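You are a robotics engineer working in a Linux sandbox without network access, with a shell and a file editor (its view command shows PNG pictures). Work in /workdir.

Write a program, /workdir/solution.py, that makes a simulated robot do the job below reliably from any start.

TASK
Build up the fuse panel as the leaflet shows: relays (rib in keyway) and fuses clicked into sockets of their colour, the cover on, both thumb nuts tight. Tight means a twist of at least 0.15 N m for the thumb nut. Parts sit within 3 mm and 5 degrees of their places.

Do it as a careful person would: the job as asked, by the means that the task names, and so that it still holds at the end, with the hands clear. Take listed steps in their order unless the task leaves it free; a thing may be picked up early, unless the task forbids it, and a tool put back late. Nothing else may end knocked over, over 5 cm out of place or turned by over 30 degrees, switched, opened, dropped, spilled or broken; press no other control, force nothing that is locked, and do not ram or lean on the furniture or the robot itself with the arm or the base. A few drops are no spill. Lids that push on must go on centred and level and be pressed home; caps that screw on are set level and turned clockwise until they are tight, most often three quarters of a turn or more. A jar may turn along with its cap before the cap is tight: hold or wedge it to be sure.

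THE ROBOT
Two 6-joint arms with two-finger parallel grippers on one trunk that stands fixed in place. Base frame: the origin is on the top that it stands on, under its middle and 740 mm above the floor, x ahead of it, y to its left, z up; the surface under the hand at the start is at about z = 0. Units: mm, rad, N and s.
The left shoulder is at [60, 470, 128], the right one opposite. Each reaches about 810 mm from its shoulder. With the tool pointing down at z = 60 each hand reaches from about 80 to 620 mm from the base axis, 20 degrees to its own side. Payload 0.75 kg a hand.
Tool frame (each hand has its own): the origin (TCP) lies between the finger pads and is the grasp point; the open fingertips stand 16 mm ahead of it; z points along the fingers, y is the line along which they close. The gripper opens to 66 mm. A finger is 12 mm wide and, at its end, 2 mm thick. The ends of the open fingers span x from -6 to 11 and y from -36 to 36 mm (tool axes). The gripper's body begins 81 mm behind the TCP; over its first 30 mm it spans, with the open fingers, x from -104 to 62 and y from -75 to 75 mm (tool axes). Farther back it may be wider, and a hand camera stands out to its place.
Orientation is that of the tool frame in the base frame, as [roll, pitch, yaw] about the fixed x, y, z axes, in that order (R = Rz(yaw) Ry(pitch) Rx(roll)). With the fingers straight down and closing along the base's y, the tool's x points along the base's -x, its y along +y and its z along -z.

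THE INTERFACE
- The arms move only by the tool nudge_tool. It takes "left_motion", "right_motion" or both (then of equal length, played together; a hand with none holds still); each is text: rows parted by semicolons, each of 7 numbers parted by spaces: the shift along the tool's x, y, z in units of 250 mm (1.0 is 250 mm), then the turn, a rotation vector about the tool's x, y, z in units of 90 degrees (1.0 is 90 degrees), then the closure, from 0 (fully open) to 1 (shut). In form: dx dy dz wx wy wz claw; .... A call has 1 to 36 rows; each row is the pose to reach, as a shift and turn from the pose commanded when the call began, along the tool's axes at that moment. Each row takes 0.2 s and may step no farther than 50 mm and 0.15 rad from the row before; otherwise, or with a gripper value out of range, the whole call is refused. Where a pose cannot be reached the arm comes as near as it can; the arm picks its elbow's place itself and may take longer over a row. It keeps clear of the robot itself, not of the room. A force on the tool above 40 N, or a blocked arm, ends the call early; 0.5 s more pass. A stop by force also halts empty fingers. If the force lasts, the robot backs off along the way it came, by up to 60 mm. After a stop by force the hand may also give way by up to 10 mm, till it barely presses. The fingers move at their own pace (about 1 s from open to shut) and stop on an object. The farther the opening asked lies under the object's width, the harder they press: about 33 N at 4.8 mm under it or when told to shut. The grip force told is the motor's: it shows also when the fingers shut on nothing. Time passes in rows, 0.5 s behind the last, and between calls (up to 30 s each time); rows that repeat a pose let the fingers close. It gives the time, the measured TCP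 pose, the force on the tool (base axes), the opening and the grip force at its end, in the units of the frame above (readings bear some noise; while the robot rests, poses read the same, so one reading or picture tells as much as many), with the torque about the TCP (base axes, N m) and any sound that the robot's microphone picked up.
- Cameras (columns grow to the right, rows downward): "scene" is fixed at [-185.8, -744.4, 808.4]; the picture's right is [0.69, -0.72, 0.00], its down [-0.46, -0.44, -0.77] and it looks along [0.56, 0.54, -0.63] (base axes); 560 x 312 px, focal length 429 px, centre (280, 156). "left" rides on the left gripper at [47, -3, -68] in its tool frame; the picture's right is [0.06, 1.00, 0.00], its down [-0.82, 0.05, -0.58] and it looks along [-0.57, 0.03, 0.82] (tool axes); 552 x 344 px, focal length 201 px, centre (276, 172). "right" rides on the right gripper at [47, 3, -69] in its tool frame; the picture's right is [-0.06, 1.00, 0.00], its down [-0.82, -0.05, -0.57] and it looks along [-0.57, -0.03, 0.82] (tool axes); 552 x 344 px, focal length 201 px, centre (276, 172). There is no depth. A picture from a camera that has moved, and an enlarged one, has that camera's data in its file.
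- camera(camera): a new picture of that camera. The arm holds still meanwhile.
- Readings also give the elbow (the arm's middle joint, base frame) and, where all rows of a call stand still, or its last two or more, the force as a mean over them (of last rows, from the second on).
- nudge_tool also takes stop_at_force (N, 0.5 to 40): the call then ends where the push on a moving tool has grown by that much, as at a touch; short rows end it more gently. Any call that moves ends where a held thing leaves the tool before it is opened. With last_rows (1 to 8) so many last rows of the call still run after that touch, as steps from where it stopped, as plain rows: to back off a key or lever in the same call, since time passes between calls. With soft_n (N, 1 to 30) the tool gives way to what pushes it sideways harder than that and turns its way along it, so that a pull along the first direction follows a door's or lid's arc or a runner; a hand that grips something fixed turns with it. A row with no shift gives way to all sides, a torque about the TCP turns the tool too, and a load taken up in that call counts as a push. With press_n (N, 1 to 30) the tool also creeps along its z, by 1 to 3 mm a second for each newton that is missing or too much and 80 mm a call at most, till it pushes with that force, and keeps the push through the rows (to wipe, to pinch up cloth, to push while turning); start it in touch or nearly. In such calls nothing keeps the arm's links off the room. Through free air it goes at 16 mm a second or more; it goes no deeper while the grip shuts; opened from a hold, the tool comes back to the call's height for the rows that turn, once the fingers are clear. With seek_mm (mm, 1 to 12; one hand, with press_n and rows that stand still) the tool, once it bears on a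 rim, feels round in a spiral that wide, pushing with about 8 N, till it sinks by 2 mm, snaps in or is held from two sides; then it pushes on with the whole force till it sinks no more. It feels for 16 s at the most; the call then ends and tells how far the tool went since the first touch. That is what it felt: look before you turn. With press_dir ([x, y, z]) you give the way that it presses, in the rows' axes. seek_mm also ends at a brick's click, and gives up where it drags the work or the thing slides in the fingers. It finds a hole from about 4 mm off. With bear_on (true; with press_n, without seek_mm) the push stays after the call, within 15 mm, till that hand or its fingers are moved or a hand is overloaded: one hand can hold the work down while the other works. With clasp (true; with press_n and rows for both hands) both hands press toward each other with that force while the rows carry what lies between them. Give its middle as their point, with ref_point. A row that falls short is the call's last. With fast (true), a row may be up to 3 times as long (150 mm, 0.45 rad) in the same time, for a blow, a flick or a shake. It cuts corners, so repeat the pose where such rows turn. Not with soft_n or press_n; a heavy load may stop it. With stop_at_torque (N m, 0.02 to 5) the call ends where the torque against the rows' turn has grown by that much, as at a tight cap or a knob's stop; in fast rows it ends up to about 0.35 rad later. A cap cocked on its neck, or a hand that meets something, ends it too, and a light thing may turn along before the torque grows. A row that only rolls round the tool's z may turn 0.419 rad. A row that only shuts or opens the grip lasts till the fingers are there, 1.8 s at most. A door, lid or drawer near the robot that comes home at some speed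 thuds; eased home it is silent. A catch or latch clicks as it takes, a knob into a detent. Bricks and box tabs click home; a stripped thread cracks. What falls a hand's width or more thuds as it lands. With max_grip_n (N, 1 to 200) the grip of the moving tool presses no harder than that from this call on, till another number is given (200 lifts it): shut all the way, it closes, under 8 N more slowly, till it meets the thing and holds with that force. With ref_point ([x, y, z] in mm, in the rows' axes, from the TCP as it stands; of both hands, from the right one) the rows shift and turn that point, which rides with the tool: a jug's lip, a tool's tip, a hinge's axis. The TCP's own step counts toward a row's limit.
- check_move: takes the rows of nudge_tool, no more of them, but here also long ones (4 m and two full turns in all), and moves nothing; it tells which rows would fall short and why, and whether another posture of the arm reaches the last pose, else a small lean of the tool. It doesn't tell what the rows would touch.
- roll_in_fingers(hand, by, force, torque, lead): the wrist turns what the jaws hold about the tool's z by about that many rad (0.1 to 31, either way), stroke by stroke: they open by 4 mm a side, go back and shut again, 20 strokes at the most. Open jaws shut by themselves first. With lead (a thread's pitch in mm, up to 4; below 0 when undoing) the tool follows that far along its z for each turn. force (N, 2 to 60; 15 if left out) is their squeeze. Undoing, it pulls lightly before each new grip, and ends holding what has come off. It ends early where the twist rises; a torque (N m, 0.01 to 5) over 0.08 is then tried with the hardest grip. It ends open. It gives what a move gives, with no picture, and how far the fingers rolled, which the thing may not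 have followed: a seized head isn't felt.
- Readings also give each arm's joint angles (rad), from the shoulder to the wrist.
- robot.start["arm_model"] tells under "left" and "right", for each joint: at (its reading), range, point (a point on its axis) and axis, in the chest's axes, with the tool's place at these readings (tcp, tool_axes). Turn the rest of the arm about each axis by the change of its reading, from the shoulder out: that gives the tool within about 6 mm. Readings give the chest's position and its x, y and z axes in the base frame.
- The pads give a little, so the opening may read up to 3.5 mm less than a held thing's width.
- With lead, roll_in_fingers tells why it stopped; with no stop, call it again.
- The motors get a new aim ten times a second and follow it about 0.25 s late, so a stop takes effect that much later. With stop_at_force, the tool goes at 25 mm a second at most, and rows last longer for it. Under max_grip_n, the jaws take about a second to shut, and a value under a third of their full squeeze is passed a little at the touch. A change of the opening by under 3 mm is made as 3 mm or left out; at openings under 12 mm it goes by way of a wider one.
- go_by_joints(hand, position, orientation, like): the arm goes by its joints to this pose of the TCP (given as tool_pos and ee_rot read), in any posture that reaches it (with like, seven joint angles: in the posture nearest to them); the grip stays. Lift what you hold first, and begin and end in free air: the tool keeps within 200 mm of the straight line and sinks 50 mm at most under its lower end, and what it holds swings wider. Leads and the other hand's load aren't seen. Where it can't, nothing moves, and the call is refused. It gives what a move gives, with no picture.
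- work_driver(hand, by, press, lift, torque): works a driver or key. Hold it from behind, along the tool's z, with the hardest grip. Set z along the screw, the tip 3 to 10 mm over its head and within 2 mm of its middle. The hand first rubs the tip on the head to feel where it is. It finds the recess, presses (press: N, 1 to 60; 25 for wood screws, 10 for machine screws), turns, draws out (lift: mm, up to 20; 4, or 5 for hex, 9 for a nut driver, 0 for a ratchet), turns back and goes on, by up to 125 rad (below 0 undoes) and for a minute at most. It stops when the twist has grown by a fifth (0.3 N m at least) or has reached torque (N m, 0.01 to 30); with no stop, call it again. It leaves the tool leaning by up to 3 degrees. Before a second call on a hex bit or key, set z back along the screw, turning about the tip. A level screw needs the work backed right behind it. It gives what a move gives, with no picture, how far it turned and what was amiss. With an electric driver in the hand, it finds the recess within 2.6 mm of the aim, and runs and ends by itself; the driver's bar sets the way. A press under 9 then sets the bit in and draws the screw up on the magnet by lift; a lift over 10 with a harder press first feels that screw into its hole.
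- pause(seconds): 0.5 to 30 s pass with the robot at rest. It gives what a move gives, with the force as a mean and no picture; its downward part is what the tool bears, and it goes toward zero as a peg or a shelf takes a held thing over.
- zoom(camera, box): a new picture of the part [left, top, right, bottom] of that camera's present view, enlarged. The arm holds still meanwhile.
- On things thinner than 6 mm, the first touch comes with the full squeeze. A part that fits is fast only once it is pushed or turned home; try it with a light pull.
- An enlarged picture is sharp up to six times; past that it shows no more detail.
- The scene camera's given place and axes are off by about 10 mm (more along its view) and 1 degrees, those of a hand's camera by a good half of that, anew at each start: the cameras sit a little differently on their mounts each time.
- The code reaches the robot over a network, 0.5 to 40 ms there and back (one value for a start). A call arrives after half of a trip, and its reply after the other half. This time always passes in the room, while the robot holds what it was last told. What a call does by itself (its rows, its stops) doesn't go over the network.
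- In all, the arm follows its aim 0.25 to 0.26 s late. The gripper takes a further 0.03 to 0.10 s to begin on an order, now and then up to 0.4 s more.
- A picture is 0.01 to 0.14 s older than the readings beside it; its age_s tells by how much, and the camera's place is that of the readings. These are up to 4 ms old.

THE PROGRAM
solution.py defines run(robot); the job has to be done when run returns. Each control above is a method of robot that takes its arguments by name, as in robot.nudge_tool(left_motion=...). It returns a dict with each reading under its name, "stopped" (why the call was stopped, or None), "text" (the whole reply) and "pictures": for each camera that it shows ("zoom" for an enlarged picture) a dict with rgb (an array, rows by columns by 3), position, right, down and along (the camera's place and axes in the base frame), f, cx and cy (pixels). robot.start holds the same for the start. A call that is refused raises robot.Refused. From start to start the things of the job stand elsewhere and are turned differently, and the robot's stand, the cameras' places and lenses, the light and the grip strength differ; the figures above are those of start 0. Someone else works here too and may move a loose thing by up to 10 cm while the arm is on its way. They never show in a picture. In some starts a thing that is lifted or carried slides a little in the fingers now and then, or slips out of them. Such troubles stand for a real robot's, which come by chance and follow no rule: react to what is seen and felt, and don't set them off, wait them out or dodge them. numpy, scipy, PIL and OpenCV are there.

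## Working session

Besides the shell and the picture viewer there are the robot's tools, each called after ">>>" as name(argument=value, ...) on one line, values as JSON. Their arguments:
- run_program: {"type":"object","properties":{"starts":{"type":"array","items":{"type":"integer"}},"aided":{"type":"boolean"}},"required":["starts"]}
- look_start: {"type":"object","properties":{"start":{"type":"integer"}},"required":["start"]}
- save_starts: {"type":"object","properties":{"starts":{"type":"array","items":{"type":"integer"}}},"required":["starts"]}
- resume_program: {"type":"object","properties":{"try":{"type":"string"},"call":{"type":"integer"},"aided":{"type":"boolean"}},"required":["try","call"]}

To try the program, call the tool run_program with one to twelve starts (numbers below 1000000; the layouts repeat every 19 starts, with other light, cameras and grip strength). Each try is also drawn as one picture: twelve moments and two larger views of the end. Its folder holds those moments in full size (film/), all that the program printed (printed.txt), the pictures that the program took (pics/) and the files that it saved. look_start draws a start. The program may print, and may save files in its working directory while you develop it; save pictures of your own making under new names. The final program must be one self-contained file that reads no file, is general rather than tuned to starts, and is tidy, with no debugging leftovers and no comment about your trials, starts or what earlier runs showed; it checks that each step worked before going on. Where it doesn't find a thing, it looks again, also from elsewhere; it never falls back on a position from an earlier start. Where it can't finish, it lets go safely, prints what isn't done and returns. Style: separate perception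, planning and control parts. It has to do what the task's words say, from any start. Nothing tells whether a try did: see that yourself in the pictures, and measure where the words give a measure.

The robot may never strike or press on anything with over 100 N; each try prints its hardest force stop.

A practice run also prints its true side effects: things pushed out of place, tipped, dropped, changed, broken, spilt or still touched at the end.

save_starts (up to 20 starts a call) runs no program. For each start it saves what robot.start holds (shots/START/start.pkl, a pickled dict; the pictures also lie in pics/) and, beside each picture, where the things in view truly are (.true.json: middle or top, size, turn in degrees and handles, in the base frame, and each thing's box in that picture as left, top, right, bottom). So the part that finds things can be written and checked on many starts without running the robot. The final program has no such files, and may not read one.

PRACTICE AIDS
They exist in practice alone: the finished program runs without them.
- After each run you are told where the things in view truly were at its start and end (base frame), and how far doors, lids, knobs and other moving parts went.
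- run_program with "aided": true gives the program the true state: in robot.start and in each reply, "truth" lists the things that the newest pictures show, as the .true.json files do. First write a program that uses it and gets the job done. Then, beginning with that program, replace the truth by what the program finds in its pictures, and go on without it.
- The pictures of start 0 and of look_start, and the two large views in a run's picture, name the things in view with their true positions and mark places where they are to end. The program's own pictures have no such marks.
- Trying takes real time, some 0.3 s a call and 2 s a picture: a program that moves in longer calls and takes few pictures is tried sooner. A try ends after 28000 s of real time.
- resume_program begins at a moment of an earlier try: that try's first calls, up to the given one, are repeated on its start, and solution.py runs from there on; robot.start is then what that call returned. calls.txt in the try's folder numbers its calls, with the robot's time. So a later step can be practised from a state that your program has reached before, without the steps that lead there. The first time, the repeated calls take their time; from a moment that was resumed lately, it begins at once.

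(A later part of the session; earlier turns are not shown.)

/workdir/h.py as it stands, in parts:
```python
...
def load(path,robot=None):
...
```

View /workdir/tmp/g.png

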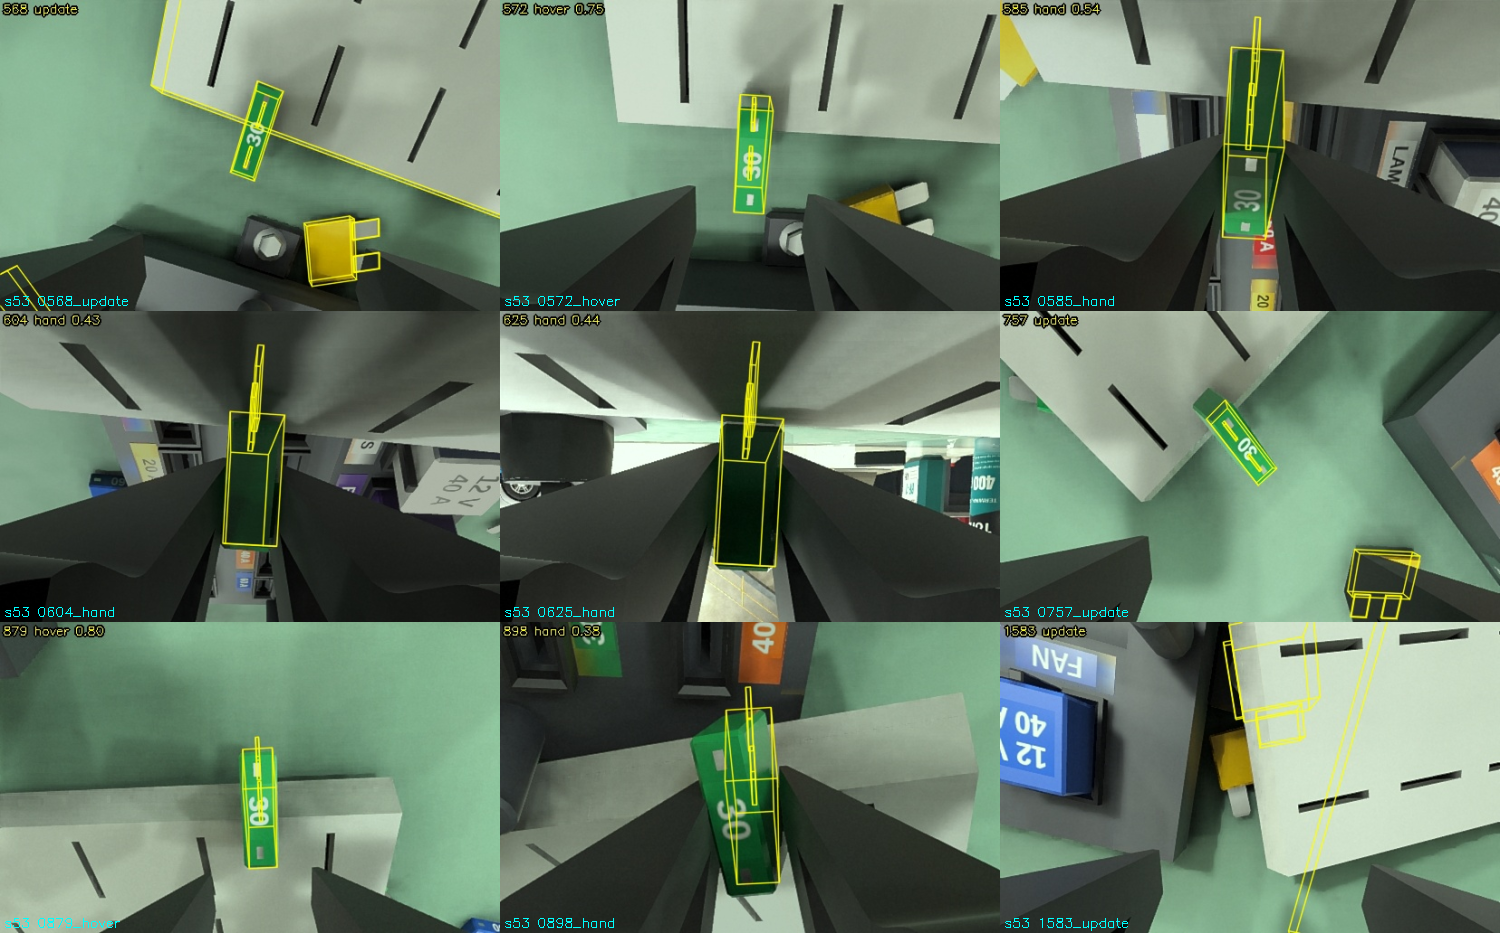

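```bash
cd /workdir; cat src/2_shapes.py src/3_control.py
```

```text
# ======================================================================================
# Shapes of the things
# ======================================================================================

# The panel's frame lies in the middle of its top face, x toward the relays, y to the left.
PANEL_HEIGHT = 34.0
PANEL_HALF = np.array([74.0, 135.0])
STUDS = np.array([[0.3, -124.0, 0.0], [0.3, 124.0, 0.0]])
POST_HEIGHT, PLATE_HEIGHT, STUD_HEIGHT = 31.5, 33.5, 43.7

# Rows in the leaflet's order: kind, x of the sockets, x of the labels, pitch, label size, colours.
ROWS = (
    ("relay", 41.3, 16.83, 44.4, (11.22, 38.3), ("blue", "white", "purple", "white", "blue")),
    ("fuse", -10.4, -23.84, 37.0, (10.3, 31.5), ("blue", "orange", "yellow", "red", "yellow", "green")),
    ("fuse", -48.5, -61.96, 37.0, (10.3, 31.5), ("green", "red", "green", "yellow", "blue", "orange")),
)

# Shares of red, green and blue of the table top and of grey things in a balanced picture.
TABLE_SHARES, GREY_SHARES = np.float32([0.29, 0.395, 0.315]), np.float32([0.33, 0.35, 0.32])
# Hue (degrees), the saturation from which a pixel counts, and the tolerance of the hue (degrees).
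HUES = {"blue": (-107, 0.11, 20), "purple": (-66, 0.07, 20), "yellow": (81, 0.13, 15), "orange": (53, 0.14, 13),
        "red": (29, 0.16, 13), "green": (171, 0.15, 25)}


class Box:
    def __init__(self, low, high, pose=np.eye(4)):
        low, high = np.array(low, float), np.array(high, float)
        self.pose = pose @ frame(p=(low + high) / 2)
        self.half = (high - low) / 2

    def at(self, pose):
        return Box(-self.half, self.half, pose @ self.pose)

    def corners(self, grown=0.0):
        return apply(self.pose, np.array(list(itertools.product((-1, 1), repeat=3))) * (self.half + grown))

    def beside(self, point):
        """How far a point lies outside the box, seen from above; negative within."""
        return (abs(apply(inv(self.pose), point)) - self.half)[:2].max()

    def skin(self, step):
        """Points all over the surface."""
        axes = [np.linspace(-h, h, int(np.ceil(2 * h / step)) + 1) for h in self.half]
        points = np.stack(np.meshgrid(*axes), -1).reshape(-1, 3)
        return apply(self.pose, points[(abs(points) >= self.half - 1e-6).any(1)])


def bevelled(size, bevel):
    """Corners of a box with broken edges."""
    corners = np.array(list(itertools.product((-1, 1), repeat=3)))
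    return np.vstack([corners * (np.array(size) / 2 - bevel * (1 - axis)) for axis in np.eye(3)])


def cylinder(radius, low, high):
    turn = np.arange(24) * np.pi / 12
    return np.array([[radius * np.cos(a), radius * np.sin(a), z] for z in (low, high) for a in turn])


class Kind:
    """The shape of a kind of thing: a convex body around its frame's origin, and trimmings on it.

    trimmings are (box, look, outward direction); rests are (turn, height, odds) for each way it can lie;
    the thing looks the same again after a turn of `period` about its own z. boxes enclose all of it,
    and `visible` are the corners of all that shows.
    """

    def __init__(self, name, body, trimmings, rests, period, boxes=None):
        self.name, self.body, self.trimmings, self.rests, self.period = name, body, trimmings, rests, period
        self.size = np.ptp(body, axis=0)
        self.boxes = boxes or [Box(body.min(0), body.max(0))] + [box for box, _, _ in trimmings]
        self.visible = np.vstack([body] + [box.corners() for box, _, _ in trimmings])
        self.radius = norm(self.visible).max()


RACK_HEIGHT = 21.0
UP, OVER = np.eye(3), rot(X, np.pi)

# A part's z points away from its blades; a relay's x points to its rib.
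FUSE = Kind("fuse", bevelled((9, 29, 21.7), 0.72),
            [(Box((-0.5, y - 4, -23.15), (0.5, y + 4, -10.85)), "metal", -Z) for y in (-8, 8)],
            [(rot(Y, np.pi / 2), 4.5, 1), (rot(X, np.pi / 2), 14.5, 0.92), (OVER, 10.85, 0.85), (UP, 23.15, 0.6)],
            np.pi)
RELAY = Kind("relay", bevelled((28, 28, 25), 1.0),
             [(Box((-8, -8.5, -23.5), (9, 8.5, -12.5)), "metal", -Z), (Box((14, -2, -12.5), (17, 2, 11.5)), "dark", X)],
             [(rot(X, np.pi / 2), 14, 1), (rot(X, -np.pi / 2), 14, 1), (rot(Y, -np.pi / 2), 14, 0.92),
              (rot(Y, np.pi / 2), 16, 0.92), (OVER, 12.5, 0.92), (UP, 23.5, 0.92)], 2 * np.pi)
# A thumb nut's frame lies in its knurled head; its hub is below.
NUT = Kind("thumb nut", cylinder(12.05, -6, 6), [(Box((-5.5, -5.5, -10), (5.5, 5.5, -6)), "dark", -Z)],
           [(UP, 10, 1), (rot(X, np.pi / 2), 12, 0.75)], deg(15))

# The cover is clear: its frame lies in its dark handle, y along it.
COVER = Kind("cover", bevelled((14, 60, 20), 1.68), [], [(UP, 47, 1)], np.pi,
             [Box((-7, -30, -10), (7, 30, 10)), Box((-79, -140, -47), (79, 140, -10))])

# Things that only stand in the way. The leaflet is a tent.
RACKS = [Kind("rack", bevelled((*size, RACK_HEIGHT), 0), [], [(UP, RACK_HEIGHT / 2, 1)], np.pi)
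         for size in ((168, 120), (260, 48))]
LEAFLET = Kind("leaflet", np.array([[x, y, z] for x, z in ((-95, 0), (95, 0), (0, 282)) for y in (-210, 210)]),
               [], [(UP, 0, 1)], np.pi,
               [Box((0, -210, 0), (60, 210, 298), frame(rot(Z, turn) @ rot(Y, 0.325), rot(Z, turn) @ [-95, 0, 0]))
                for turn in (0, np.pi)])


class Thing:
    def __init__(self, kind, colour, pose, score=0.0):
        self.kind, self.colour, self.pose, self.score = kind, colour, pose, score
        self.checked = False

    @property
    def place(self):
        return self.pose[:3, 3]

    @property
    def top(self):
        return apply(self.pose, self.kind.body)[:, 2].max()

    def boxes(self):
        return [box.at(self.pose) for box in self.kind.boxes]

    def hulls(self, grown=0.0):
        """The corners of convex solids that together cover what the thing hides."""
        if self.kind is LEAFLET:
            return [apply(self.pose, LEAFLET.body + grown * np.sign(LEAFLET.body))]
        return [box.corners(grown) for box in self.boxes()]

    def __str__(self):
        return f"{self.colour} {self.kind.name}"


class Place:
    """Where a thing belongs on the panel: the middle of its body, and the turns in which it may sit there.

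    The fingers let go of it `started` above that.
    """

    def __init__(self, name, kind, colour, middle, turns, started=0.0):
        self.name, self.kind, self.colour, self.middle, self.turns, self.started = name, kind, colour, middle, turns, started
        self.filled = self.fast = False

    def suits(self, thing):
        return thing.kind is self.kind and thing.colour == self.colour

    def seats(self, panel):
        return [panel @ frame(rot(Z, turn), self.middle) for turn in self.turns]

    def __str__(self):
        return self.name


class Socket(Place):
    def __init__(self, row, index):
        name, x, label_x, pitch, label_size, colours = ROWS[row]
        y = (index - (len(colours) - 1) / 2) * pitch
        kind, height, turns = (RELAY, 13.0, [np.pi]) if name == "relay" else (FUSE, 10.65, [np.pi, 0])
        super().__init__(f"{colours[index]} {name} in row {row + 1}, place {index + 1} from the right",
                         kind, colours[index], np.array([x, y, height]), turns, 6.0)
        self.label, self.label_half = np.array([label_x, y, 0.0]), np.array(label_size) / 2
        self.presses = 0

    def label_box(self, panel):
        return Box((*-self.label_half, 0), (*self.label_half, 0), panel @ frame(p=self.label))


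def leaflet_steps():
    """The places to be filled, grouped by the leaflet's steps."""
    rows = [[Socket(row, index) for index in range(len(ROWS[row][-1]))] for row in range(len(ROWS))]
    above = (PLATE_HEIGHT + 10) * Z
    cover = Place("cover", COVER, "dark", STUDS.mean(0) + above, [0, np.pi])
    nuts = [Place(f"{side} thumb nut", NUT, "dark", stud + above, deg(np.arange(0, 360, 15)), STUD_HEIGHT - PLATE_HEIGHT)
            for side, stud in zip(("right", "left"), STUDS)]
    return rows + [[cover], nuts]


SOCKETS = [socket for row in leaflet_steps()[:len(ROWS)] for socket in row]


def finger_sections(width):
    """Corners of one finger's cross-sections, from the tip back, in the tool's frame."""
    sections = []
    for back in (0, 3, 6, 10, 14, 19, 25, 32, 40, 50, 60, 71, 84, 97):
        low, high = max(-2.5 - 0.42 * back, -29), min(8.5 + 0.21 * back, 29)
        inner, outer = width / 2 + 0.1 * back, width / 2 + min(2.2 + 0.42 * back, 38)
        sections.append([[x, y, 16 - back] for x in (low, (low + high) / 2, high) for y in (inner, outer)])
    return np.array(sections)


HAND_BODY = (Box((-22, -75, -110), (22, 75, -81)), Box((35, -12, -105), (65, 12, -80)),
             Box((-110, -22, -150), (-55, 22, -98)), Box((-55, -38, -200), (35, 38, -110)))
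HAND_SKIN = np.vstack([box.skin(16) for box in HAND_BODY])


@functools.lru_cache(maxsize=256)
def hand_points(width, load=()):
    """Points on the gripper and on the boxes it carries, each with the room it should keep from other things."""
    finger = finger_sections(width).reshape(-1, 3)
    points = np.vstack([finger, finger * [1, -1, 1], HAND_SKIN] + [box.skin(20) for box in load])
    return points, np.clip((16 - points[:, 2]) * 0.04, 0, 4)


WIRES = Box((74, -17, -PANEL_HEIGHT), (116, 17, -4))
PANEL_BOXES = [Box((-74, -135, -PANEL_HEIGHT), (74, 135, 4.5)), WIRES]
PANEL_BOXES += [Box((-8, -8, 0), (8, 8, POST_HEIGHT), frame(p=stud)) for stud in STUDS]
PANEL_BOXES += [Box((-3.5, -3.5, 0), (3.5, 3.5, STUD_HEIGHT), frame(p=stud)) for stud in STUDS]
PANEL_BOXES += [Box((-13, -12, -PANEL_HEIGHT), (13, 12, 12 - PANEL_HEIGHT), frame(p=[0, y, 0])) for y in (-146, 146)]


def robot_boxes():
    """The camera mast at the origin and the arms' bases."""
    boxes = [Box((-28, -28, 0), (28, 28, 700), frame(rot(Y, deg(-20)), [0, 0, 60]))]
    for x, y, radius, height in ((0, 0, 51, 75), *((60, y, *size) for y in (-470, 470) for size in ((108, 25), (72, 160)))):
        side = 0.42 * radius
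        boxes += [Box((-radius, -side, 0), (radius, side, height), frame(rot(Z, turn), [x, y, 0])) for turn in deg([0, 45, 90, 135])]
    return boxes


# ======================================================================================
# Control
# ======================================================================================

class Trouble(Exception):
    """A step did not work out. place is where things may have changed, if anywhere."""

    def __init__(self, what, place=None):
        super().__init__(what)
        self.place = place


class Arm:
    """One arm with its gripper and camera.

    Poses and joint angles are true ones: readings plus the calibrated offsets. The motors
    are aimed beyond the wanted angles to make up for sag and friction. load is the thing
    in the fingers, with its pose in the tool's frame.
    """

    STIFFNESS = np.array([43.0, 265.0, 227.0, 78.0, 37.0, 10.4])
    CLOSE_ENOUGH = np.array([0.7, 0.8, 1.0, 2.0, 2.0, 4.0]) / 1000
    FULL_WIDTH = 66.0
    NOTHING_THERE = 9.5

    def __init__(self, robot, side):
        self.robot, self.side = robot, side
        self.sign = 1 if side == "left" else -1
        self.reading = robot.start
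        self.chain = Chain(np.array(self.reading["chest position"]) + [60, self.sign * 470, 0])
        self.home = np.array([self.sign * 0.25, -0.55, 1.75, 0.0, 1.7, 0.0])
        self.offsets = np.zeros(6)
        self.mount_error = np.zeros(6)
        self.mount = inv(self.read_pose()) @ camera_frame(robot.start["pictures"][side])
        self.gains = table_gains(robot.start["pictures"][side]["rgb"])
        self.lens = View(robot.start["pictures"][side], np.eye(4), self.gains)
        self.aim = self.read_joints()
        self.closure = 0.0
        self.heard = []
        self.load = None

    # ---- readings

    def read_pose(self):
        R = Rotation.from_euler("xyz", self.reading[self.side + "_ee_rot"]).as_matrix()
        return frame(R, self.reading[self.side + "_tool_pos"])

    def read_joints(self):
        signs = [-self.sign, 1, 1, -self.sign, 1, -self.sign]
        told = np.delete(self.reading[self.side + "_joint angles"], 2) * signs
        return (told + self.chain.joints(self.read_pose())) / 2

    @property
    def q(self):
        return self.read_joints() + self.offsets

    @property
    def pose(self):
        return self.chain.tool(self.q)

    @property
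    def width(self):
        return self.reading[self.side + "_width"]

    @property
    def force(self):
        return np.array(self.reading[self.side + "_wrist_force"])

    @property
    def touching(self):
        return self.force[2] > 9 or norm(self.force) > 16

    @property
    def clicked(self):
        return any("snap" in sound for sound in self.heard)

    @property
    def hand(self):
        return hand_points(self.width, tuple(self.load.boxes()) if self.load else ())

    def camera_pose(self, q):
        return self.chain.tool(q) @ self.mount @ twist(self.mount_error)

    def call(self, control, **arguments):
        """Use one of the robot's controls, and take note of its readings."""
        try:
            self.reading = control(**arguments)
        except self.robot.Refused as refusal:
            raise Trouble(f"the robot refused a move ({refusal})") from None
        if self.reading.get("heard"):
            self.heard.append(str(self.reading["heard"]))

    def wait(self):
        self.call(self.robot.pause, seconds=0.5)

    # ---- rows

    def play(self, q):
        """Per joint: the aim's lead that balances the arm's weight, and the friction's dead band."""
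        lever = abs(np.sin(q[1] + self.chain.BEND)) * 5.2 + 3.4
        tilt = np.sin(q[3]) * np.sin(q[4]) * np.sin(q[1] + q[2])
        centre = np.array([0, -2.3 * lever, -9, 4 * tilt, 0, 0])
        band = np.array([2.5, 3.5 + lever, 7, 3, 3, 2])
        return centre / 1000, band / 1000

    def guess_aim(self):
        """Assume that the motors aim where the arm stands, as they do after the robot has ended a move by itself."""
        q = self.read_joints()
        self.aim = q + self.play(q)[0]

    def resync(self):
        """Give the motors an absolute aim where the arm stands, so that rows start from a known pose."""
        self.guess_aim()
        T = self.chain.tool(self.aim)
        with contextlib.suppress(Trouble):
            self.call(self.robot.go_by_joints, hand=self.side, like=self.reading[self.side + "_joint angles"],
                      position=T[:3, 3].tolist(), orientation=Rotation.from_matrix(T[:3, :3]).as_euler("xyz").tolist())

    def send(self, aims):
        """Play one row for each aim (joint angles as read). False if the robot ended the move early."""
        for first in range(0, len(aims), 36):
            batch = aims[first:first + 36]
            back = inv(self.chain.tool(self.aim))
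            rows = [untwist(back @ self.chain.tool(q)) / ([250] * 3 + [np.pi / 2] * 3) for q in batch]
            text = ";".join(" ".join(f"{v:.6f}" for v in (*row, self.closure)) for row in rows)
            self.call(self.robot.nudge_tool, **{self.side + "_motion": text})
            self.aim = batch[-1]
            short = self.reading["stopped"] or "as far as" in self.reading["text"]
            if short:
                self.guess_aim()
            if self.load and self.width < 4:
                lost, self.load = self.load, None
                raise Trouble(f"the {lost} slipped from the fingers", self.pose[:3, 3])
            if short:
                return False
        return True

    def spread(self, aims, pace):
        """Fill in aims so that no row is longer than pace (mm) or turns too far."""
        rows, last = [], self.aim
        for q in aims:
            count = 1
            while True:
                steps = [last + (q - last) * k / count for k in range(count + 1)]
                poses = [self.chain.tool(s) for s in steps]
                worst = max(max(d / pace, a / min(0.14, pace / 100)) for d, a in map(gap, poses, poses[1:]))
                if worst <= 1:
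                    break
                count = max(count + 1, int(count * worst))
            rows += steps[1:]
            last = q
        return rows

    # ---- moves

    def follow(self, path, pace=45.0):
        """Go through true joint angles, leading each joint by its play."""
        aims, last = [], self.q
        for q in path:
            centre, band = self.play(q)
            aims.append(q - self.offsets + centre + band * np.clip((q - last) / 0.002, -1, 1))
            last = q
        return self.send(self.spread(aims, pace))

    def line(self, goal, pace=20.0):
        """Go straight to a pose."""
        start = self.pose
        length, angle = gap(start, goal)
        count = int(max(length / min(pace, 12), angle / 0.06)) + 1
        return self.follow([self.chain.joints(between(start, goal, (k + 1) / count)) for k in range(count)], pace)

    def correct(self, goal, gain=0.7):
        """One step of closed-loop control toward a nearby pose."""
        now = self.read_joints()
        error = self.chain.joints(goal) - self.q
        centre, band = self.play(now)
        way, lead = np.sign(error), self.aim - now
        edge = centre + way * band * 0.8
        lead = np.where(way * (lead - edge) > 0, lead, edge)
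        aim = np.where(abs(error) > self.CLOSE_ENOUGH, now + lead + gain * error, self.aim)
        return self.send(self.spread([aim], 8.0))

    def settle(self, goal, within=0.8, tries=8):
        """Come to rest at a nearby pose in free air, giving up at a touch; returns the distance left."""
        for done in range(tries):
            distance, angle = gap(self.pose, goal)
            if max(distance, np.degrees(angle)) < within * (1 + done / 8) or self.touching:
                break
            self.correct(goal)
        return gap(self.pose, goal)[0]

    def pushing(self, q, force):
        """The aim with which the tool, held up at the joint angles q, pushes with a force vector."""
        torque = self.chain.jacobian(q)[:3].T @ np.asarray(force, float) / 1000
        return q - self.offsets + self.play(q)[0] + torque / self.STIFFNESS

    def press(self, at, force, pace=4.0):
        return self.send(self.spread([self.pushing(self.chain.joints(at), force)], pace))

    def drag(self, shift, force):
        """Go straight along a shift while pushing with a force vector."""
        start, last, aims = self.pose, self.q, []
        for share in np.linspace(0, 1, int(norm(shift) / 4) + 2)[1:]:
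            q = self.chain.joints(shifted(start, share * shift))
            aims.append(self.pushing(q, force) + self.play(q)[1] * np.clip((q - last) / 0.002, -1, 1))
            last = q
        return self.send(self.spread(aims, 8.0))

    def click(self, top):
        """From above, press harder and harder on a part whose top is near a pose, until it clicks.

        Returns how far below that pose the fingertips got.
        """
        depth = lambda: top[2, 3] - self.pose[2, 3]
        self.line(shifted(top, 8 * Z))
        self.settle(shifted(top, 7 * Z), 1.0, 3)
        self.heard.clear()
        self.line(shifted(top, -3 * Z), 8)
        for force in (12, 21, 28, 33, 37, 41):
            if not self.clicked and depth() < self.NOTHING_THERE:
                self.press(shifted(top, -depth() * Z), -force * Z)
        self.relax()
        return depth()

    def seek(self, force):
        """Feel round for a hole under the load, and push it in."""
        still = ";".join([f"0 0 0 0 0 0 {self.closure}"] * 3)
        self.call(self.robot.nudge_tool, press_n=force, seek_mm=3, **{self.side + "_motion": still})
        self.resync()

    def screw(self):
        """Turn a nut clockwise for a while, stroke by stroke; True if its twist ended that."""
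        self.load = None
        self.call(self.robot.roll_in_fingers, hand=self.side, by=10.4, force=15, torque=0.25, lead=1.0)
        self.closure = float(np.clip(1 - self.width / self.FULL_WIDTH, 0, 1))
        self.guess_aim()
        return "twist" in (self.reading["stopped"] or "")

    def withstands(self, torque):
        """Whether a nut between the fingers bears that much clockwise twist, once it has been turned on with it."""
        self.grip(0)
        for _ in range(20):
            self.send([self.aim + np.eye(6)[5] * 0.012])
            if self.width > 4 and abs(self.reading[self.side + "_ft_torque"][2]) > torque:
                return True
        return False

    def roll(self, angle, force):
        """Turn the wrist while pushing with a force vector."""
        aim, count = self.pushing(self.q, force), int(abs(angle) / 0.3) + 1
        aim[5] = self.aim[5]
        self.send(self.spread([aim], 4.0))
        return self.send([aim + np.eye(6)[5] * angle * (k + 1) / count for k in range(count)])

    def relax(self):
        self.press(self.pose, np.zeros(3))

    def grip(self, width):
        """Open or shut the fingers to a width; zero squeezes."""
        self.closure, self.load = float(np.clip(1 - width / self.FULL_WIDTH, 0, 1)), None
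        self.send([self.aim] * 2)

    def rise(self, height, pace=20.0):
        """Go straight up, as far as the joints allow; False if the hand was held back."""
        steps = [self.chain.joints(shifted(self.pose, h * Z)) for h in np.linspace(0, height, int(height / 12) + 2)]
        return self.follow([np.clip(q, self.chain.LOW - 0.1, self.chain.HIGH + 0.1) for q in steps[1:]], pace)

    # ---- camera

    def picture(self, box):
        picture = self.robot.zoom(camera=self.side, box=[float(v) for v in box])["pictures"]["zoom"]
        read = self.chain.joints(camera_frame(picture) @ inv(self.mount))
        view = View(picture, self.camera_pose(read + self.offsets), self.gains)
        view.arm, view.read, view.tool, view.width = self, read, self.chain.tool(read + self.offsets), self.width
        return view

    def view(self, points=None, margin=0.0, hide_fingers=True):
        """A picture of the hand camera, enlarged to the given points plus a margin (mm) if there are any."""
        if points is None:
            view = self.picture([0, 0, *self.lens.size])
        else:
            view = self.picture(self.lens.box_around(apply(inv(self.camera_pose(self.q)), points), margin))
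        if hide_fingers:
            view.hide_fingers()
        return view

    def panorama(self):
        """Two enlarged pictures that cover the clear upper half of the camera's view."""
        width, height = self.lens.size / 2
        views = [self.picture([left, 0, left + width, height]) for left in (0.1 * width, 0.9 * width)]
        for view in views:
            view.hide_fingers()
        return views


class Fitting:
    """Moves that join the load of an arm to a seat. Heights are those of the load over the seat."""

    def __init__(self, arm, seat):
        self.arm, self.seat, self.grip = arm, seat, arm.load.pose

    def at(self, height):
        return shifted(self.seat, height * Z) @ inv(self.grip)

    @property
    def height(self):
        return (inv(self.seat) @ self.arm.pose @ self.grip)[2, 3]

    def come_down(self, clear, to):
        """Come to rest at a height that is clear, then go straight down."""
        self.arm.line(self.at(clear + 1))
        self.arm.settle(self.at(clear), 0.5)
        self.arm.line(self.at(to), 5)

    def find_way_in(self, clear, depth, force, strays):
        """Come down over the seat, or else beside it by one of the strays, till a light push takes the load below a depth."""
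        aimed = self.seat
        for stray in [np.zeros(6)] + [side * np.array(stray) for stray in strays for side in (1, -1)]:
            self.seat = aimed @ twist(stray)
            self.come_down(clear, depth - 1.5)
            self.arm.press(self.at(self.height), -force * Z)
            if self.height < depth:
                return True
        return False

    def push_in(self):
        """Push a part into its socket till it is well started; False if it does not go in."""
        if self.find_way_in(18, 10.3, 9, [(0, 1.6, 0, 0, 0, 0)]):
            for force in (16, 22, 26):
                if self.height > 6:
                    self.arm.press(self.at(self.height), -force * Z)
        self.arm.relax()
        return -3 < self.height < 7

    def lower_onto_studs(self):
        """Lower the cover over the studs; False if it does not come down."""
        if self.find_way_in(16, 9.5, 4, [(2, 0, 0, 0, 0, 0), (0, 2, 0, 0, 0, 0), (0, 0, 0, 0, 0, deg(1))]):
            self.arm.line(self.at(0), 5)
            self.arm.press(self.at(self.height), -8 * Z)
        self.arm.relax()
        return self.height < 2.5

    def start_thread(self):
        """Set a nut on its stud and turn it; True if it then stands a pull."""
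        self.come_down(5, -0.5)
        self.arm.seek(9)
        for angle in (1.0, 4.1):
            self.arm.roll(angle, -9 * Z)
        before = self.height
        self.arm.press(self.arm.pose, 14 * Z)
        holds = self.height < before + 1.0
        self.arm.relax()
        if not holds:
            self.arm.roll(-5.1, 0 * Z)
        return holds
```

```bash
cd /workdir; ls shots | tr '\n' ' '; ls shots/15 shots/15/pics; python3 - <<'E'
import json,glob
for s in range(19):
    seen={}
    for f in glob.glob(f'shots/{s}/pics/*.true.json'):
        d=json.load(open(f))
        L=d if isinstance(d,list) else d.get('things',d)
        for t in L:
            if s==15 and not seen: print(t)
            m=t.get('middle') or t.get('top')
            seen[(t.get('name'),tuple(m))]=t
    print(s,len(seen),[(k[0],k[1],v.get('size')) for k,v in seen.items() if (('fuse' in k[0] and 'carrier' not in k[0] and 'panel' not in k[0] and k[1][2]>8) or ('relay' in k[0] and 'carrier' not in k[0] and k[1][2]>17) or ('nut' in k[0] and k[1][2]>10)) and 'socket' not in k[0]])
E
```

```text
0 1 10 11 12 13 14 15 16 17 18 2 3 4 5 6 7 8 9 shots/15:
pics
start.pkl

shots/15/pics:
000_left.json
000_left.png
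000_left.true.json
000_right.json
000_right.png
000_right.true.json
000_scene.json
000_scene.png
000_scene.true.jsonTraceback (most recent call last):
  File "<stdin>", line 10, in <module>
TypeError: 'NoneType' object is not iterable
```

```bash
cd /workdir; cat h.py; cat cfg.py
```

```text
"""Dev harness: logging, overlays, checkpoints."""
import fp
from dev import *
ALL=[FUSE,RELAY,NUT,COVER,LEAFLET,*RACKS]
class P(pickle.Pickler):
    def persistent_id(s,o):
        if isinstance(o,Kind): return ALL.index(o)
        if isinstance(o,Spy): return 'robot'
def load(path,robot=None):
    class U(pickle.Unpickler):
        def persistent_load(s,i): return robot if i=='robot' else ALL[i]
    job,n=U(open(path,'rb')).load()
    fresh=Scene()
    for k,v in vars(fresh).items():
        if not hasattr(job.scene,k): setattr(job.scene,k,v)
    sc=job.scene
    if not hasattr(job,'doubts'): job.doubts=[]
    if not hasattr(job,'actions'): job.actions=0
    for p,q in zip(sc.places,fresh.places):
        for k,v in vars(q).items():
            if k not in('filled','fast','presses') or not hasattr(p,k): setattr(p,k,v)
    if hasattr(sc,'sockets'):
        for o,p in zip(sc.sockets,sc.places): p.filled=o.filled; p.fast=getattr(o,'clicked',False)
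        sc.places[17].filled=getattr(sc,'covered',False); del sc.sockets
        for t in sc.of_kind(NUT): t.pose=frame(None,[*t.place[:2],10])
    return job,n
def save(job,path,n): P(open(path,'wb')).dump((job,n))
class Spy:
    def __init__(s,r): s.r=r; s.Refused=r.Refused; s.start=r.start; s.n=0; s.t=0; s.wall=0; s.truth=[]; s.pics=0; s.last={}
    def __getattr__(s,n):
        f=getattr(s.r,n)
        def g(**k):
            if time.time()-T0>LIMIT[0]: raise SystemExit('WALL LIMIT')
            t=time.time(); o=f(**k); s.wall+=time.time()-t; s.n+=1; s.t=o.get('time_s',s.t); s.last=o
            if n in('zoom','camera'): s.truth=o.get('truth') or []; s.pics+=1
            if o.get('heard'): log('   heard',o['heard'],n)
            if o.get('stopped'): log('   STOP',n,str(o['stopped'])[:150])
            elif 'as far as' in o.get('text',''): log('   SHORT',n)
            return o
        return g
LIMIT=[4800]; SENDS=[]; R=[None]; T0=time.time(); N=[0]; LOG=[None]
def log(*a):
    if LOG[0] is None: LOG[0]=open('log.txt','w',buffering=1)
    print(f'{R[0].n if R[0] else 0}',*a,file=LOG[0])
def snap(view,things,tag,panel=None):
    im=bgr(view)
    for t in things:
        for b in t.boxes(): wire(im,view,b)
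    if panel is not None: dots(im,view,apply(panel,LABEL_OUTLINE[0]),r=.7)
    n=R[0].n if R[0] else 0
    cv2.imwrite(f'd{n:04d}_{tag.split()[0]}.jpg',text(im,f'{n} {tag}'))
def rel(T): v=untwist(T); return f'{v[:3].round(1)} {np.degrees(v[3:]).round(1)}'
def wrap(owner,name):
    def deco(g):
        f=getattr(owner,name); setattr(owner,name,lambda *a,**k: g(f,*a,**k)); return g
    return deco
def keep(name,obj):
    with open(name+'.pkl','wb') as f: P(f).dump(obj)
def small(v):
    v=copy.copy(v); v.rgb=v.rgb.astype(np.float16); v.clear=v.clear.astype(np.uint8); v.arm=None; return v
def unkeep(path):
    class U(pickle.Unpickler):
        def persistent_load(s,i): return None if i=='robot' else ALL[i]
    def fix(o):
        if isinstance(o,View): o.rgb=o.rgb.astype(np.float32); o.clear=o.clear.astype(np.float32)
        elif isinstance(o,(list,tuple)): [fix(x) for x in o]
        return o
    return fix(U(open(path,'rb')).load())
def install():
    import hooks; hooks.install()
def run(robot):
    robot=R[0]=Spy(robot); cfg=json.load(open('/workdir/tmp/cfg.json')); install()
    s=int(os.getcwd().split('start')[-1]); state=cfg.get('state','').replace('%',str(s))
    try:
        if robot.start.get('time_s',0)>1:
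            job,robot.n=load('/workdir/'+state,robot)
            t=max(a.reading['time_s'] for a in job.arms)
            if abs(t-robot.start['time_s'])>8: print('STATE MISMATCH',t,robot.start['time_s'])
        else:
            job=Job(robot); job.attempt(job.get_bearings)
        exec(cfg['do'],dict(globals(),job=job,robot=robot))
    except SystemExit as e: print('EXIT',e)
    finally:
        try: save(job,f'state{robot.n:04d}.pkl',robot.n); keep('sends',SENDS)
        except Exception as e: print(e)
        print(f'calls {robot.n} sim {robot.t:.0f} wall {time.time()-T0:.0f} in calls {robot.wall:.0f} pics {robot.pics}')
import json,sys
json.dump({'state':sys.argv[1],'do':sys.argv[2]},open('/workdir/tmp/cfg.json','w'))
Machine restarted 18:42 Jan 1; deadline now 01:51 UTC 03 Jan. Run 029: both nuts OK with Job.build
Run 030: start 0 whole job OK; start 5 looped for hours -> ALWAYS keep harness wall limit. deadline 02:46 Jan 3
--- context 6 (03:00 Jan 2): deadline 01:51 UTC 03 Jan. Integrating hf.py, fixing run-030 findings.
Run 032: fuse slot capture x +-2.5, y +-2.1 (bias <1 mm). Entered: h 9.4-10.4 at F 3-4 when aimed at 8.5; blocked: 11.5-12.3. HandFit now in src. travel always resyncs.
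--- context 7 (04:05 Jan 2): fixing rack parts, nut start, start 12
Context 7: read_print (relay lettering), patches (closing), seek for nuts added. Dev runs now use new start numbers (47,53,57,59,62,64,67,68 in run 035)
```

```bash
cd /workdir; python3 - <<'E'
import json,glob
for s in range(19):
    seen={}
    for f in glob.glob(f'shots/{s}/pics/*.true.json'):
        d=json.load(open(f))
        L=d if isinstance(d,list) else d.get('things',d)
        for t in L:
            if s==15 and len(seen)<1: print(t)
            m=t.get('middle') or t.get('top') or next((v for k,v in t.items() if isinstance(v,list) and len(v)==3),None)
            seen[(t.get('name'),tuple(m))]=t
    print(s,len(seen),[(k[0],k[1]) for k,v in seen.items() if (('fuse' in k[0] and 'carrier' not in k[0] and 'panel' not in k[0] and k[1][2]>8) or ('relay' in k[0] and 'carrier' not in k[0] and k[1][2]>17) or ('nut' in k[0] and k[1][2]>10)) and 'socket' not in k[0]])
E
grep -h "take" runs/03[35]_start*/log.txt | awk '{for(i=1;i<=NF;i++) if($i ~ /\]$/){z=$i; gsub(/[^0-9.]/,"",z); if(z+0>17 && $3!="dark") print FILENAME, $0; break}}' | cut -c1-150
```

```text
0 16 [('blue blade fuse', (268.0, 113.0, 9.0))]
1 16 []
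2 16 []
3 16 []
4 16 []
5 16 []
6 16 []
7 16 [('green blade fuse', (290.0, 106.0, 10.0))]
8 16 []
9 16 [('purple relay', (426.0, 309.0, 27.0))]
10 16 []
11 16 [('yellow blade fuse', (257.0, 107.0, 10.0))]
12 16 []
13 16 []
14 16 []
{'name': 'panel cover', 'centre': [456.0, -461.0, 29.0], 'size': [280.0, 158.0, 57.0], 'yaw': 26.0, 'tilt': 0, 'foot_top_z': [0.0, 57.0], 'box': [342, 190, 418, 278]}
15 16 [('green blade fuse', (253.0, 141.0, 25.0))]
16 16 []
17 16 []
18 16 []
- 385  take purple relay [310. -53.  50.] right cost 0.4 open 45 tilt 0 -> purple relay in row 1, place 3 from the right
- 446  take purple relay [310. -53.  50.] left cost 0.4 open 45 tilt 15 -> purple relay in row 1, place 3 from the right
- 516  take purple relay [310. -53.  50.] left cost 0.4 open 45 tilt 15 -> purple relay in row 1, place 3 from the right
- 535  take purple relay [312. -52.  53.] left cost 0.9 open 45 tilt 49 -> purple relay in row 1, place 3 from the right
- 549  take purple relay [311. -52.  51.] right cost 0.4 open 42 tilt 15 -> purple relay in row 1, place 3 from the right
- 566  take purple relay [311. -51.  53.] left cost 0.8 open 45 tilt 49 -> purple relay in row 1, place 3 from the right
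- 591  take purple relay [311. -51.  53.] right cost 1.0 open 45 tilt 0 -> [ 130. -200.   14.]
- 609  take purple relay [311. -52.  53.] left cost 2.9 open 45 tilt 49 -> purple relay in row 1, place 3 from the right
- 627  take purple relay [311. -52.  53.] left cost 2.9 open 45 tilt 49 -> purple relay in row 1, place 3 from the right
- 640  take purple relay [310. -52.  53.] right cost 1.4 open 45 tilt 20 -> [ 130. -200.   14.]
- 656  take purple relay [310. -52.  53.] right cost 1.1 open 45 tilt 20 -> [ 130. -200.   14.]
- 675  take purple relay [311. -51.  53.] right cost 1.1 open 45 tilt 20 -> [ 90. 100.  14.]
- 691  take purple relay [311. -50.  51.] right cost 0.5 open 42 tilt 15 -> purple relay in row 1, place 3 from the right
- 709  take purple relay [311. -50.  53.] right cost 1.1 open 45 tilt 20 -> [ 90. 100.  14.]
- 722  take purple relay [312. -50.  53.] right cost 1.3 open 45 tilt 38 -> [ 90. 100.  14.]
- 731  take purple relay [312. -50.  53.] right cost 1.8 open 45 tilt 38 -> [ 430. -260.   14.]
- 746  take purple relay [309. -51.  53.] left cost 2.1 open 50 tilt 20 -> [ 90. 100.  14.]
- 769  take purple relay [311. -51.  51.] right cost 0.5 open 42 tilt 28 -> purple relay in row 1, place 3 from the right
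- 789  take purple relay [311. -52.  53.] left cost 2.2 open 50 tilt 38 -> [ 130. -200.   14.]
- 810  take purple relay [312. -52.  53.] right cost 2.4 open 50 tilt 38 -> [ 430. -320.   14.]
- 832  take purple relay [312. -52.  53.] left cost 2.3 open 50 tilt 38 -> [ 90. 100.  14.]
- 849  take purple relay [311. -53.  51.] right cost 0.7 open 42 tilt 47 -> purple relay in row 1, place 3 from the right
- 864  take purple relay [312. -52.  53.] right cost 3.0 open 45 tilt 0 -> [ 130. -200.   14.]
- 878  take purple relay [312. -51.  53.] right cost 3.0 open 45 tilt 0 -> [ 130. -200.   14.]
- 893  take purple relay [310. -52.  51.] right cost 2.4 open 45 tilt 0 -> purple relay in row 1, place 3 from the right
- 170  take purple relay [429. 308.  35.] left cost 0.7 open 45 tilt 49 -> purple relay in row 1, place 3 from the right
- 179  take purple relay [428. 308.  35.] left cost 0.8 open 45 tilt 43 -> purple relay in row 1, place 3 from the right
- 194  take purple relay [428. 308.  35.] left cost 2.7 open 45 tilt 49 -> purple relay in row 1, place 3 from the right
- 212  take purple relay [430. 308.  33.] left cost 0.4 open 42 tilt 15 -> purple relay in row 1, place 3 from the right
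- 226  take purple relay [432. 307.  33.] left cost 0.4 open 42 tilt 15 -> purple relay in row 1, place 3 from the right
- 239  take purple relay [432. 306.  33.] left cost 0.4 open 45 tilt 15 -> purple relay in row 1, place 3 from the right
- 254  take purple relay [432. 309.  33.] left cost 0.6 open 42 tilt 35 -> purple relay in row 1, place 3 from the right
- 271  take purple relay [431. 308.  35.] left cost 2.9 open 45 tilt 43 -> purple relay in row 1, place 3 from the right
- 291  take purple relay [433. 309.  35.] left cost 0.7 open 45 tilt 20 -> [ 130. -120.   14.]
- 305  take purple relay [433. 310.  35.] left cost 0.7 open 45 tilt 20 -> [ 130. -120.   14.]
- 319  take purple relay [431. 310.  35.] left cost 0.8 open 45 tilt 0 -> [ 90. 100.  14.]
- 333  take purple relay [432. 311.  33.] left cost 0.6 open 42 tilt 35 -> purple relay in row 1, place 3 from the right
- 348  take purple relay [431. 311.  35.] left cost 1.1 open 45 tilt 20 -> [ 90. 100.  14.]
- 357  take purple relay [430. 311.  35.] left cost 1.3 open 45 tilt 38 -> [ 90. 180.  14.]
- 374  take purple relay [431. 312.  35.] left cost 1.3 open 45 tilt 38 -> [ 90. 100.  14.]
- 383  take purple relay [430. 312.  35.] left cost 2.1 open 50 tilt 20 -> [ 90. 180.  14.]
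- 402  take purple relay [439. 312.  33.] left cost 2.4 open 42 tilt 15 -> purple relay in row 1, place 3 from the right
- 416  take purple relay [440. 312.  33.] left cost 2.4 open 42 tilt 15 -> purple relay in row 1, place 3 from the right
- 434  take purple relay [439. 312.  35.] left cost 1.9 open 45 tilt 38 -> [ 90. 100.  14.]
- 448  take purple relay [440. 312.  33.] left cost 2.4 open 45 tilt 15 -> purple relay in row 1, place 3 from the right
- 464  take purple relay [439. 312.  35.] left cost 2.3 open 50 tilt 38 -> [ 90. 180.  14.]
- 480  take purple relay [448. 311.  35.] left cost 1.6 open 45 tilt 20 -> [ 130. -120.   14.]
- 493  take purple relay [447. 312.  33.] left cost 2.6 open 42 tilt 35 -> purple relay in row 1, place 3 from the right
- 570  take purple relay [449. 311.  35.] left cost 1.8 open 50 tilt 20 -> [ 130. -120.   14.]
- 588  take purple relay [444. 312.  33.] left cost 2.6 open 42 tilt 35 -> purple relay in row 1, place 3 from the right
- 605  take purple relay [444. 312.  35.] left cost 2.0 open 45 tilt 38 -> [ 90. 100.  14.]
- 619  take purple relay [444. 311.  35.] left cost 2.5 open 50 tilt 38 -> [450. 220.  14.]
- 635  take purple relay [448. 312.  33.] left cost 2.7 open 45 tilt 35 -> purple relay in row 1, place 3 from the right
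- 650  take purple relay [449. 313.  33.] left cost 3.1 open 45 tilt 41 -> purple relay in row 1, place 3 from the right
- 665  take purple relay [448. 313.  33.] left cost 4.4 open 42 tilt 15 -> purple relay in row 1, place 3 from the right
- 686  take purple relay [449. 314.  33.] left cost 4.4 open 42 tilt 15 -> purple relay in row 1, place 3 from the right
- 703  take purple relay [451. 312.  35.] left cost 1.6 open 45 tilt 20 -> [ 130. -120.   14.]
- 721  take purple relay [450. 312.  35.] left cost 1.8 open 45 tilt 20 -> [ 130. -180.   14.]
- 739  take purple relay [449. 313.  33.] left cost 4.4 open 45 tilt 15 -> purple relay in row 1, place 3 from the right
- 756  take purple relay [450. 314.  33.] left cost 4.6 open 42 tilt 35 -> purple relay in row 1, place 3 from the right
- 769  take purple relay [450. 313.  33.] left cost 4.6 open 42 tilt 35 -> purple relay in row 1, place 3 from the right
- 916  take purple relay [452. 314.  35.] left cost 1.8 open 45 tilt 0 -> [130. -60.  14.]
- 988  take purple relay [451. 313.  35.] left cost 3.1 open 45 tilt 38 -> [ 130. -120.   14.]
- 999  take purple relay [451. 314.  35.] left cost 3.1 open 45 tilt 20 -> [ 130. -120.   14.]
- 1012  take purple relay [450. 313.  33.] left cost 4.7 open 45 tilt 35 -> purple relay in row 1, place 3 from the right
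- 1027  take purple relay [449. 314.  35.] left cost 3.5 open 45 tilt 38 -> [130. 120.  14.]
- 1041  take purple relay [450. 316.  35.] left cost 1.2 open 45 tilt 55 -> purple relay in row 1, place 3 from the right
- 1054  take purple relay [452. 315.  35.] left cost 3.1 open 45 tilt 20 -> [ 130. -120.   14.]
- 1070  take purple relay [450. 314.  33.] left cost 5.1 open 45 tilt 41 -> purple relay in row 1, place 3 from the right
- 170  take purple relay [429. 308.  33.] left cost 0.4 open 45 tilt 15 -> purple relay in row 1, place 3 from the right
- 568  take green fuse [248. 143.  32.] left cost 0.3 open 23 tilt 0 -> green fuse in row 2, place 6 from the right
- 873  take green fuse [146. 122.  23.] right cost 0.4 open 23 tilt 15 -> green fuse in row 2, place 6 from the right
- 985  take green fuse [260.  45.  48.] right cost 0.4 open 23 tilt 15 -> green fuse in row 2, place 6 from the right
- 1022  take green fuse [261.  42.  49.] right cost 0.5 open 23 tilt 28 -> green fuse in row 2, place 6 from the right
```

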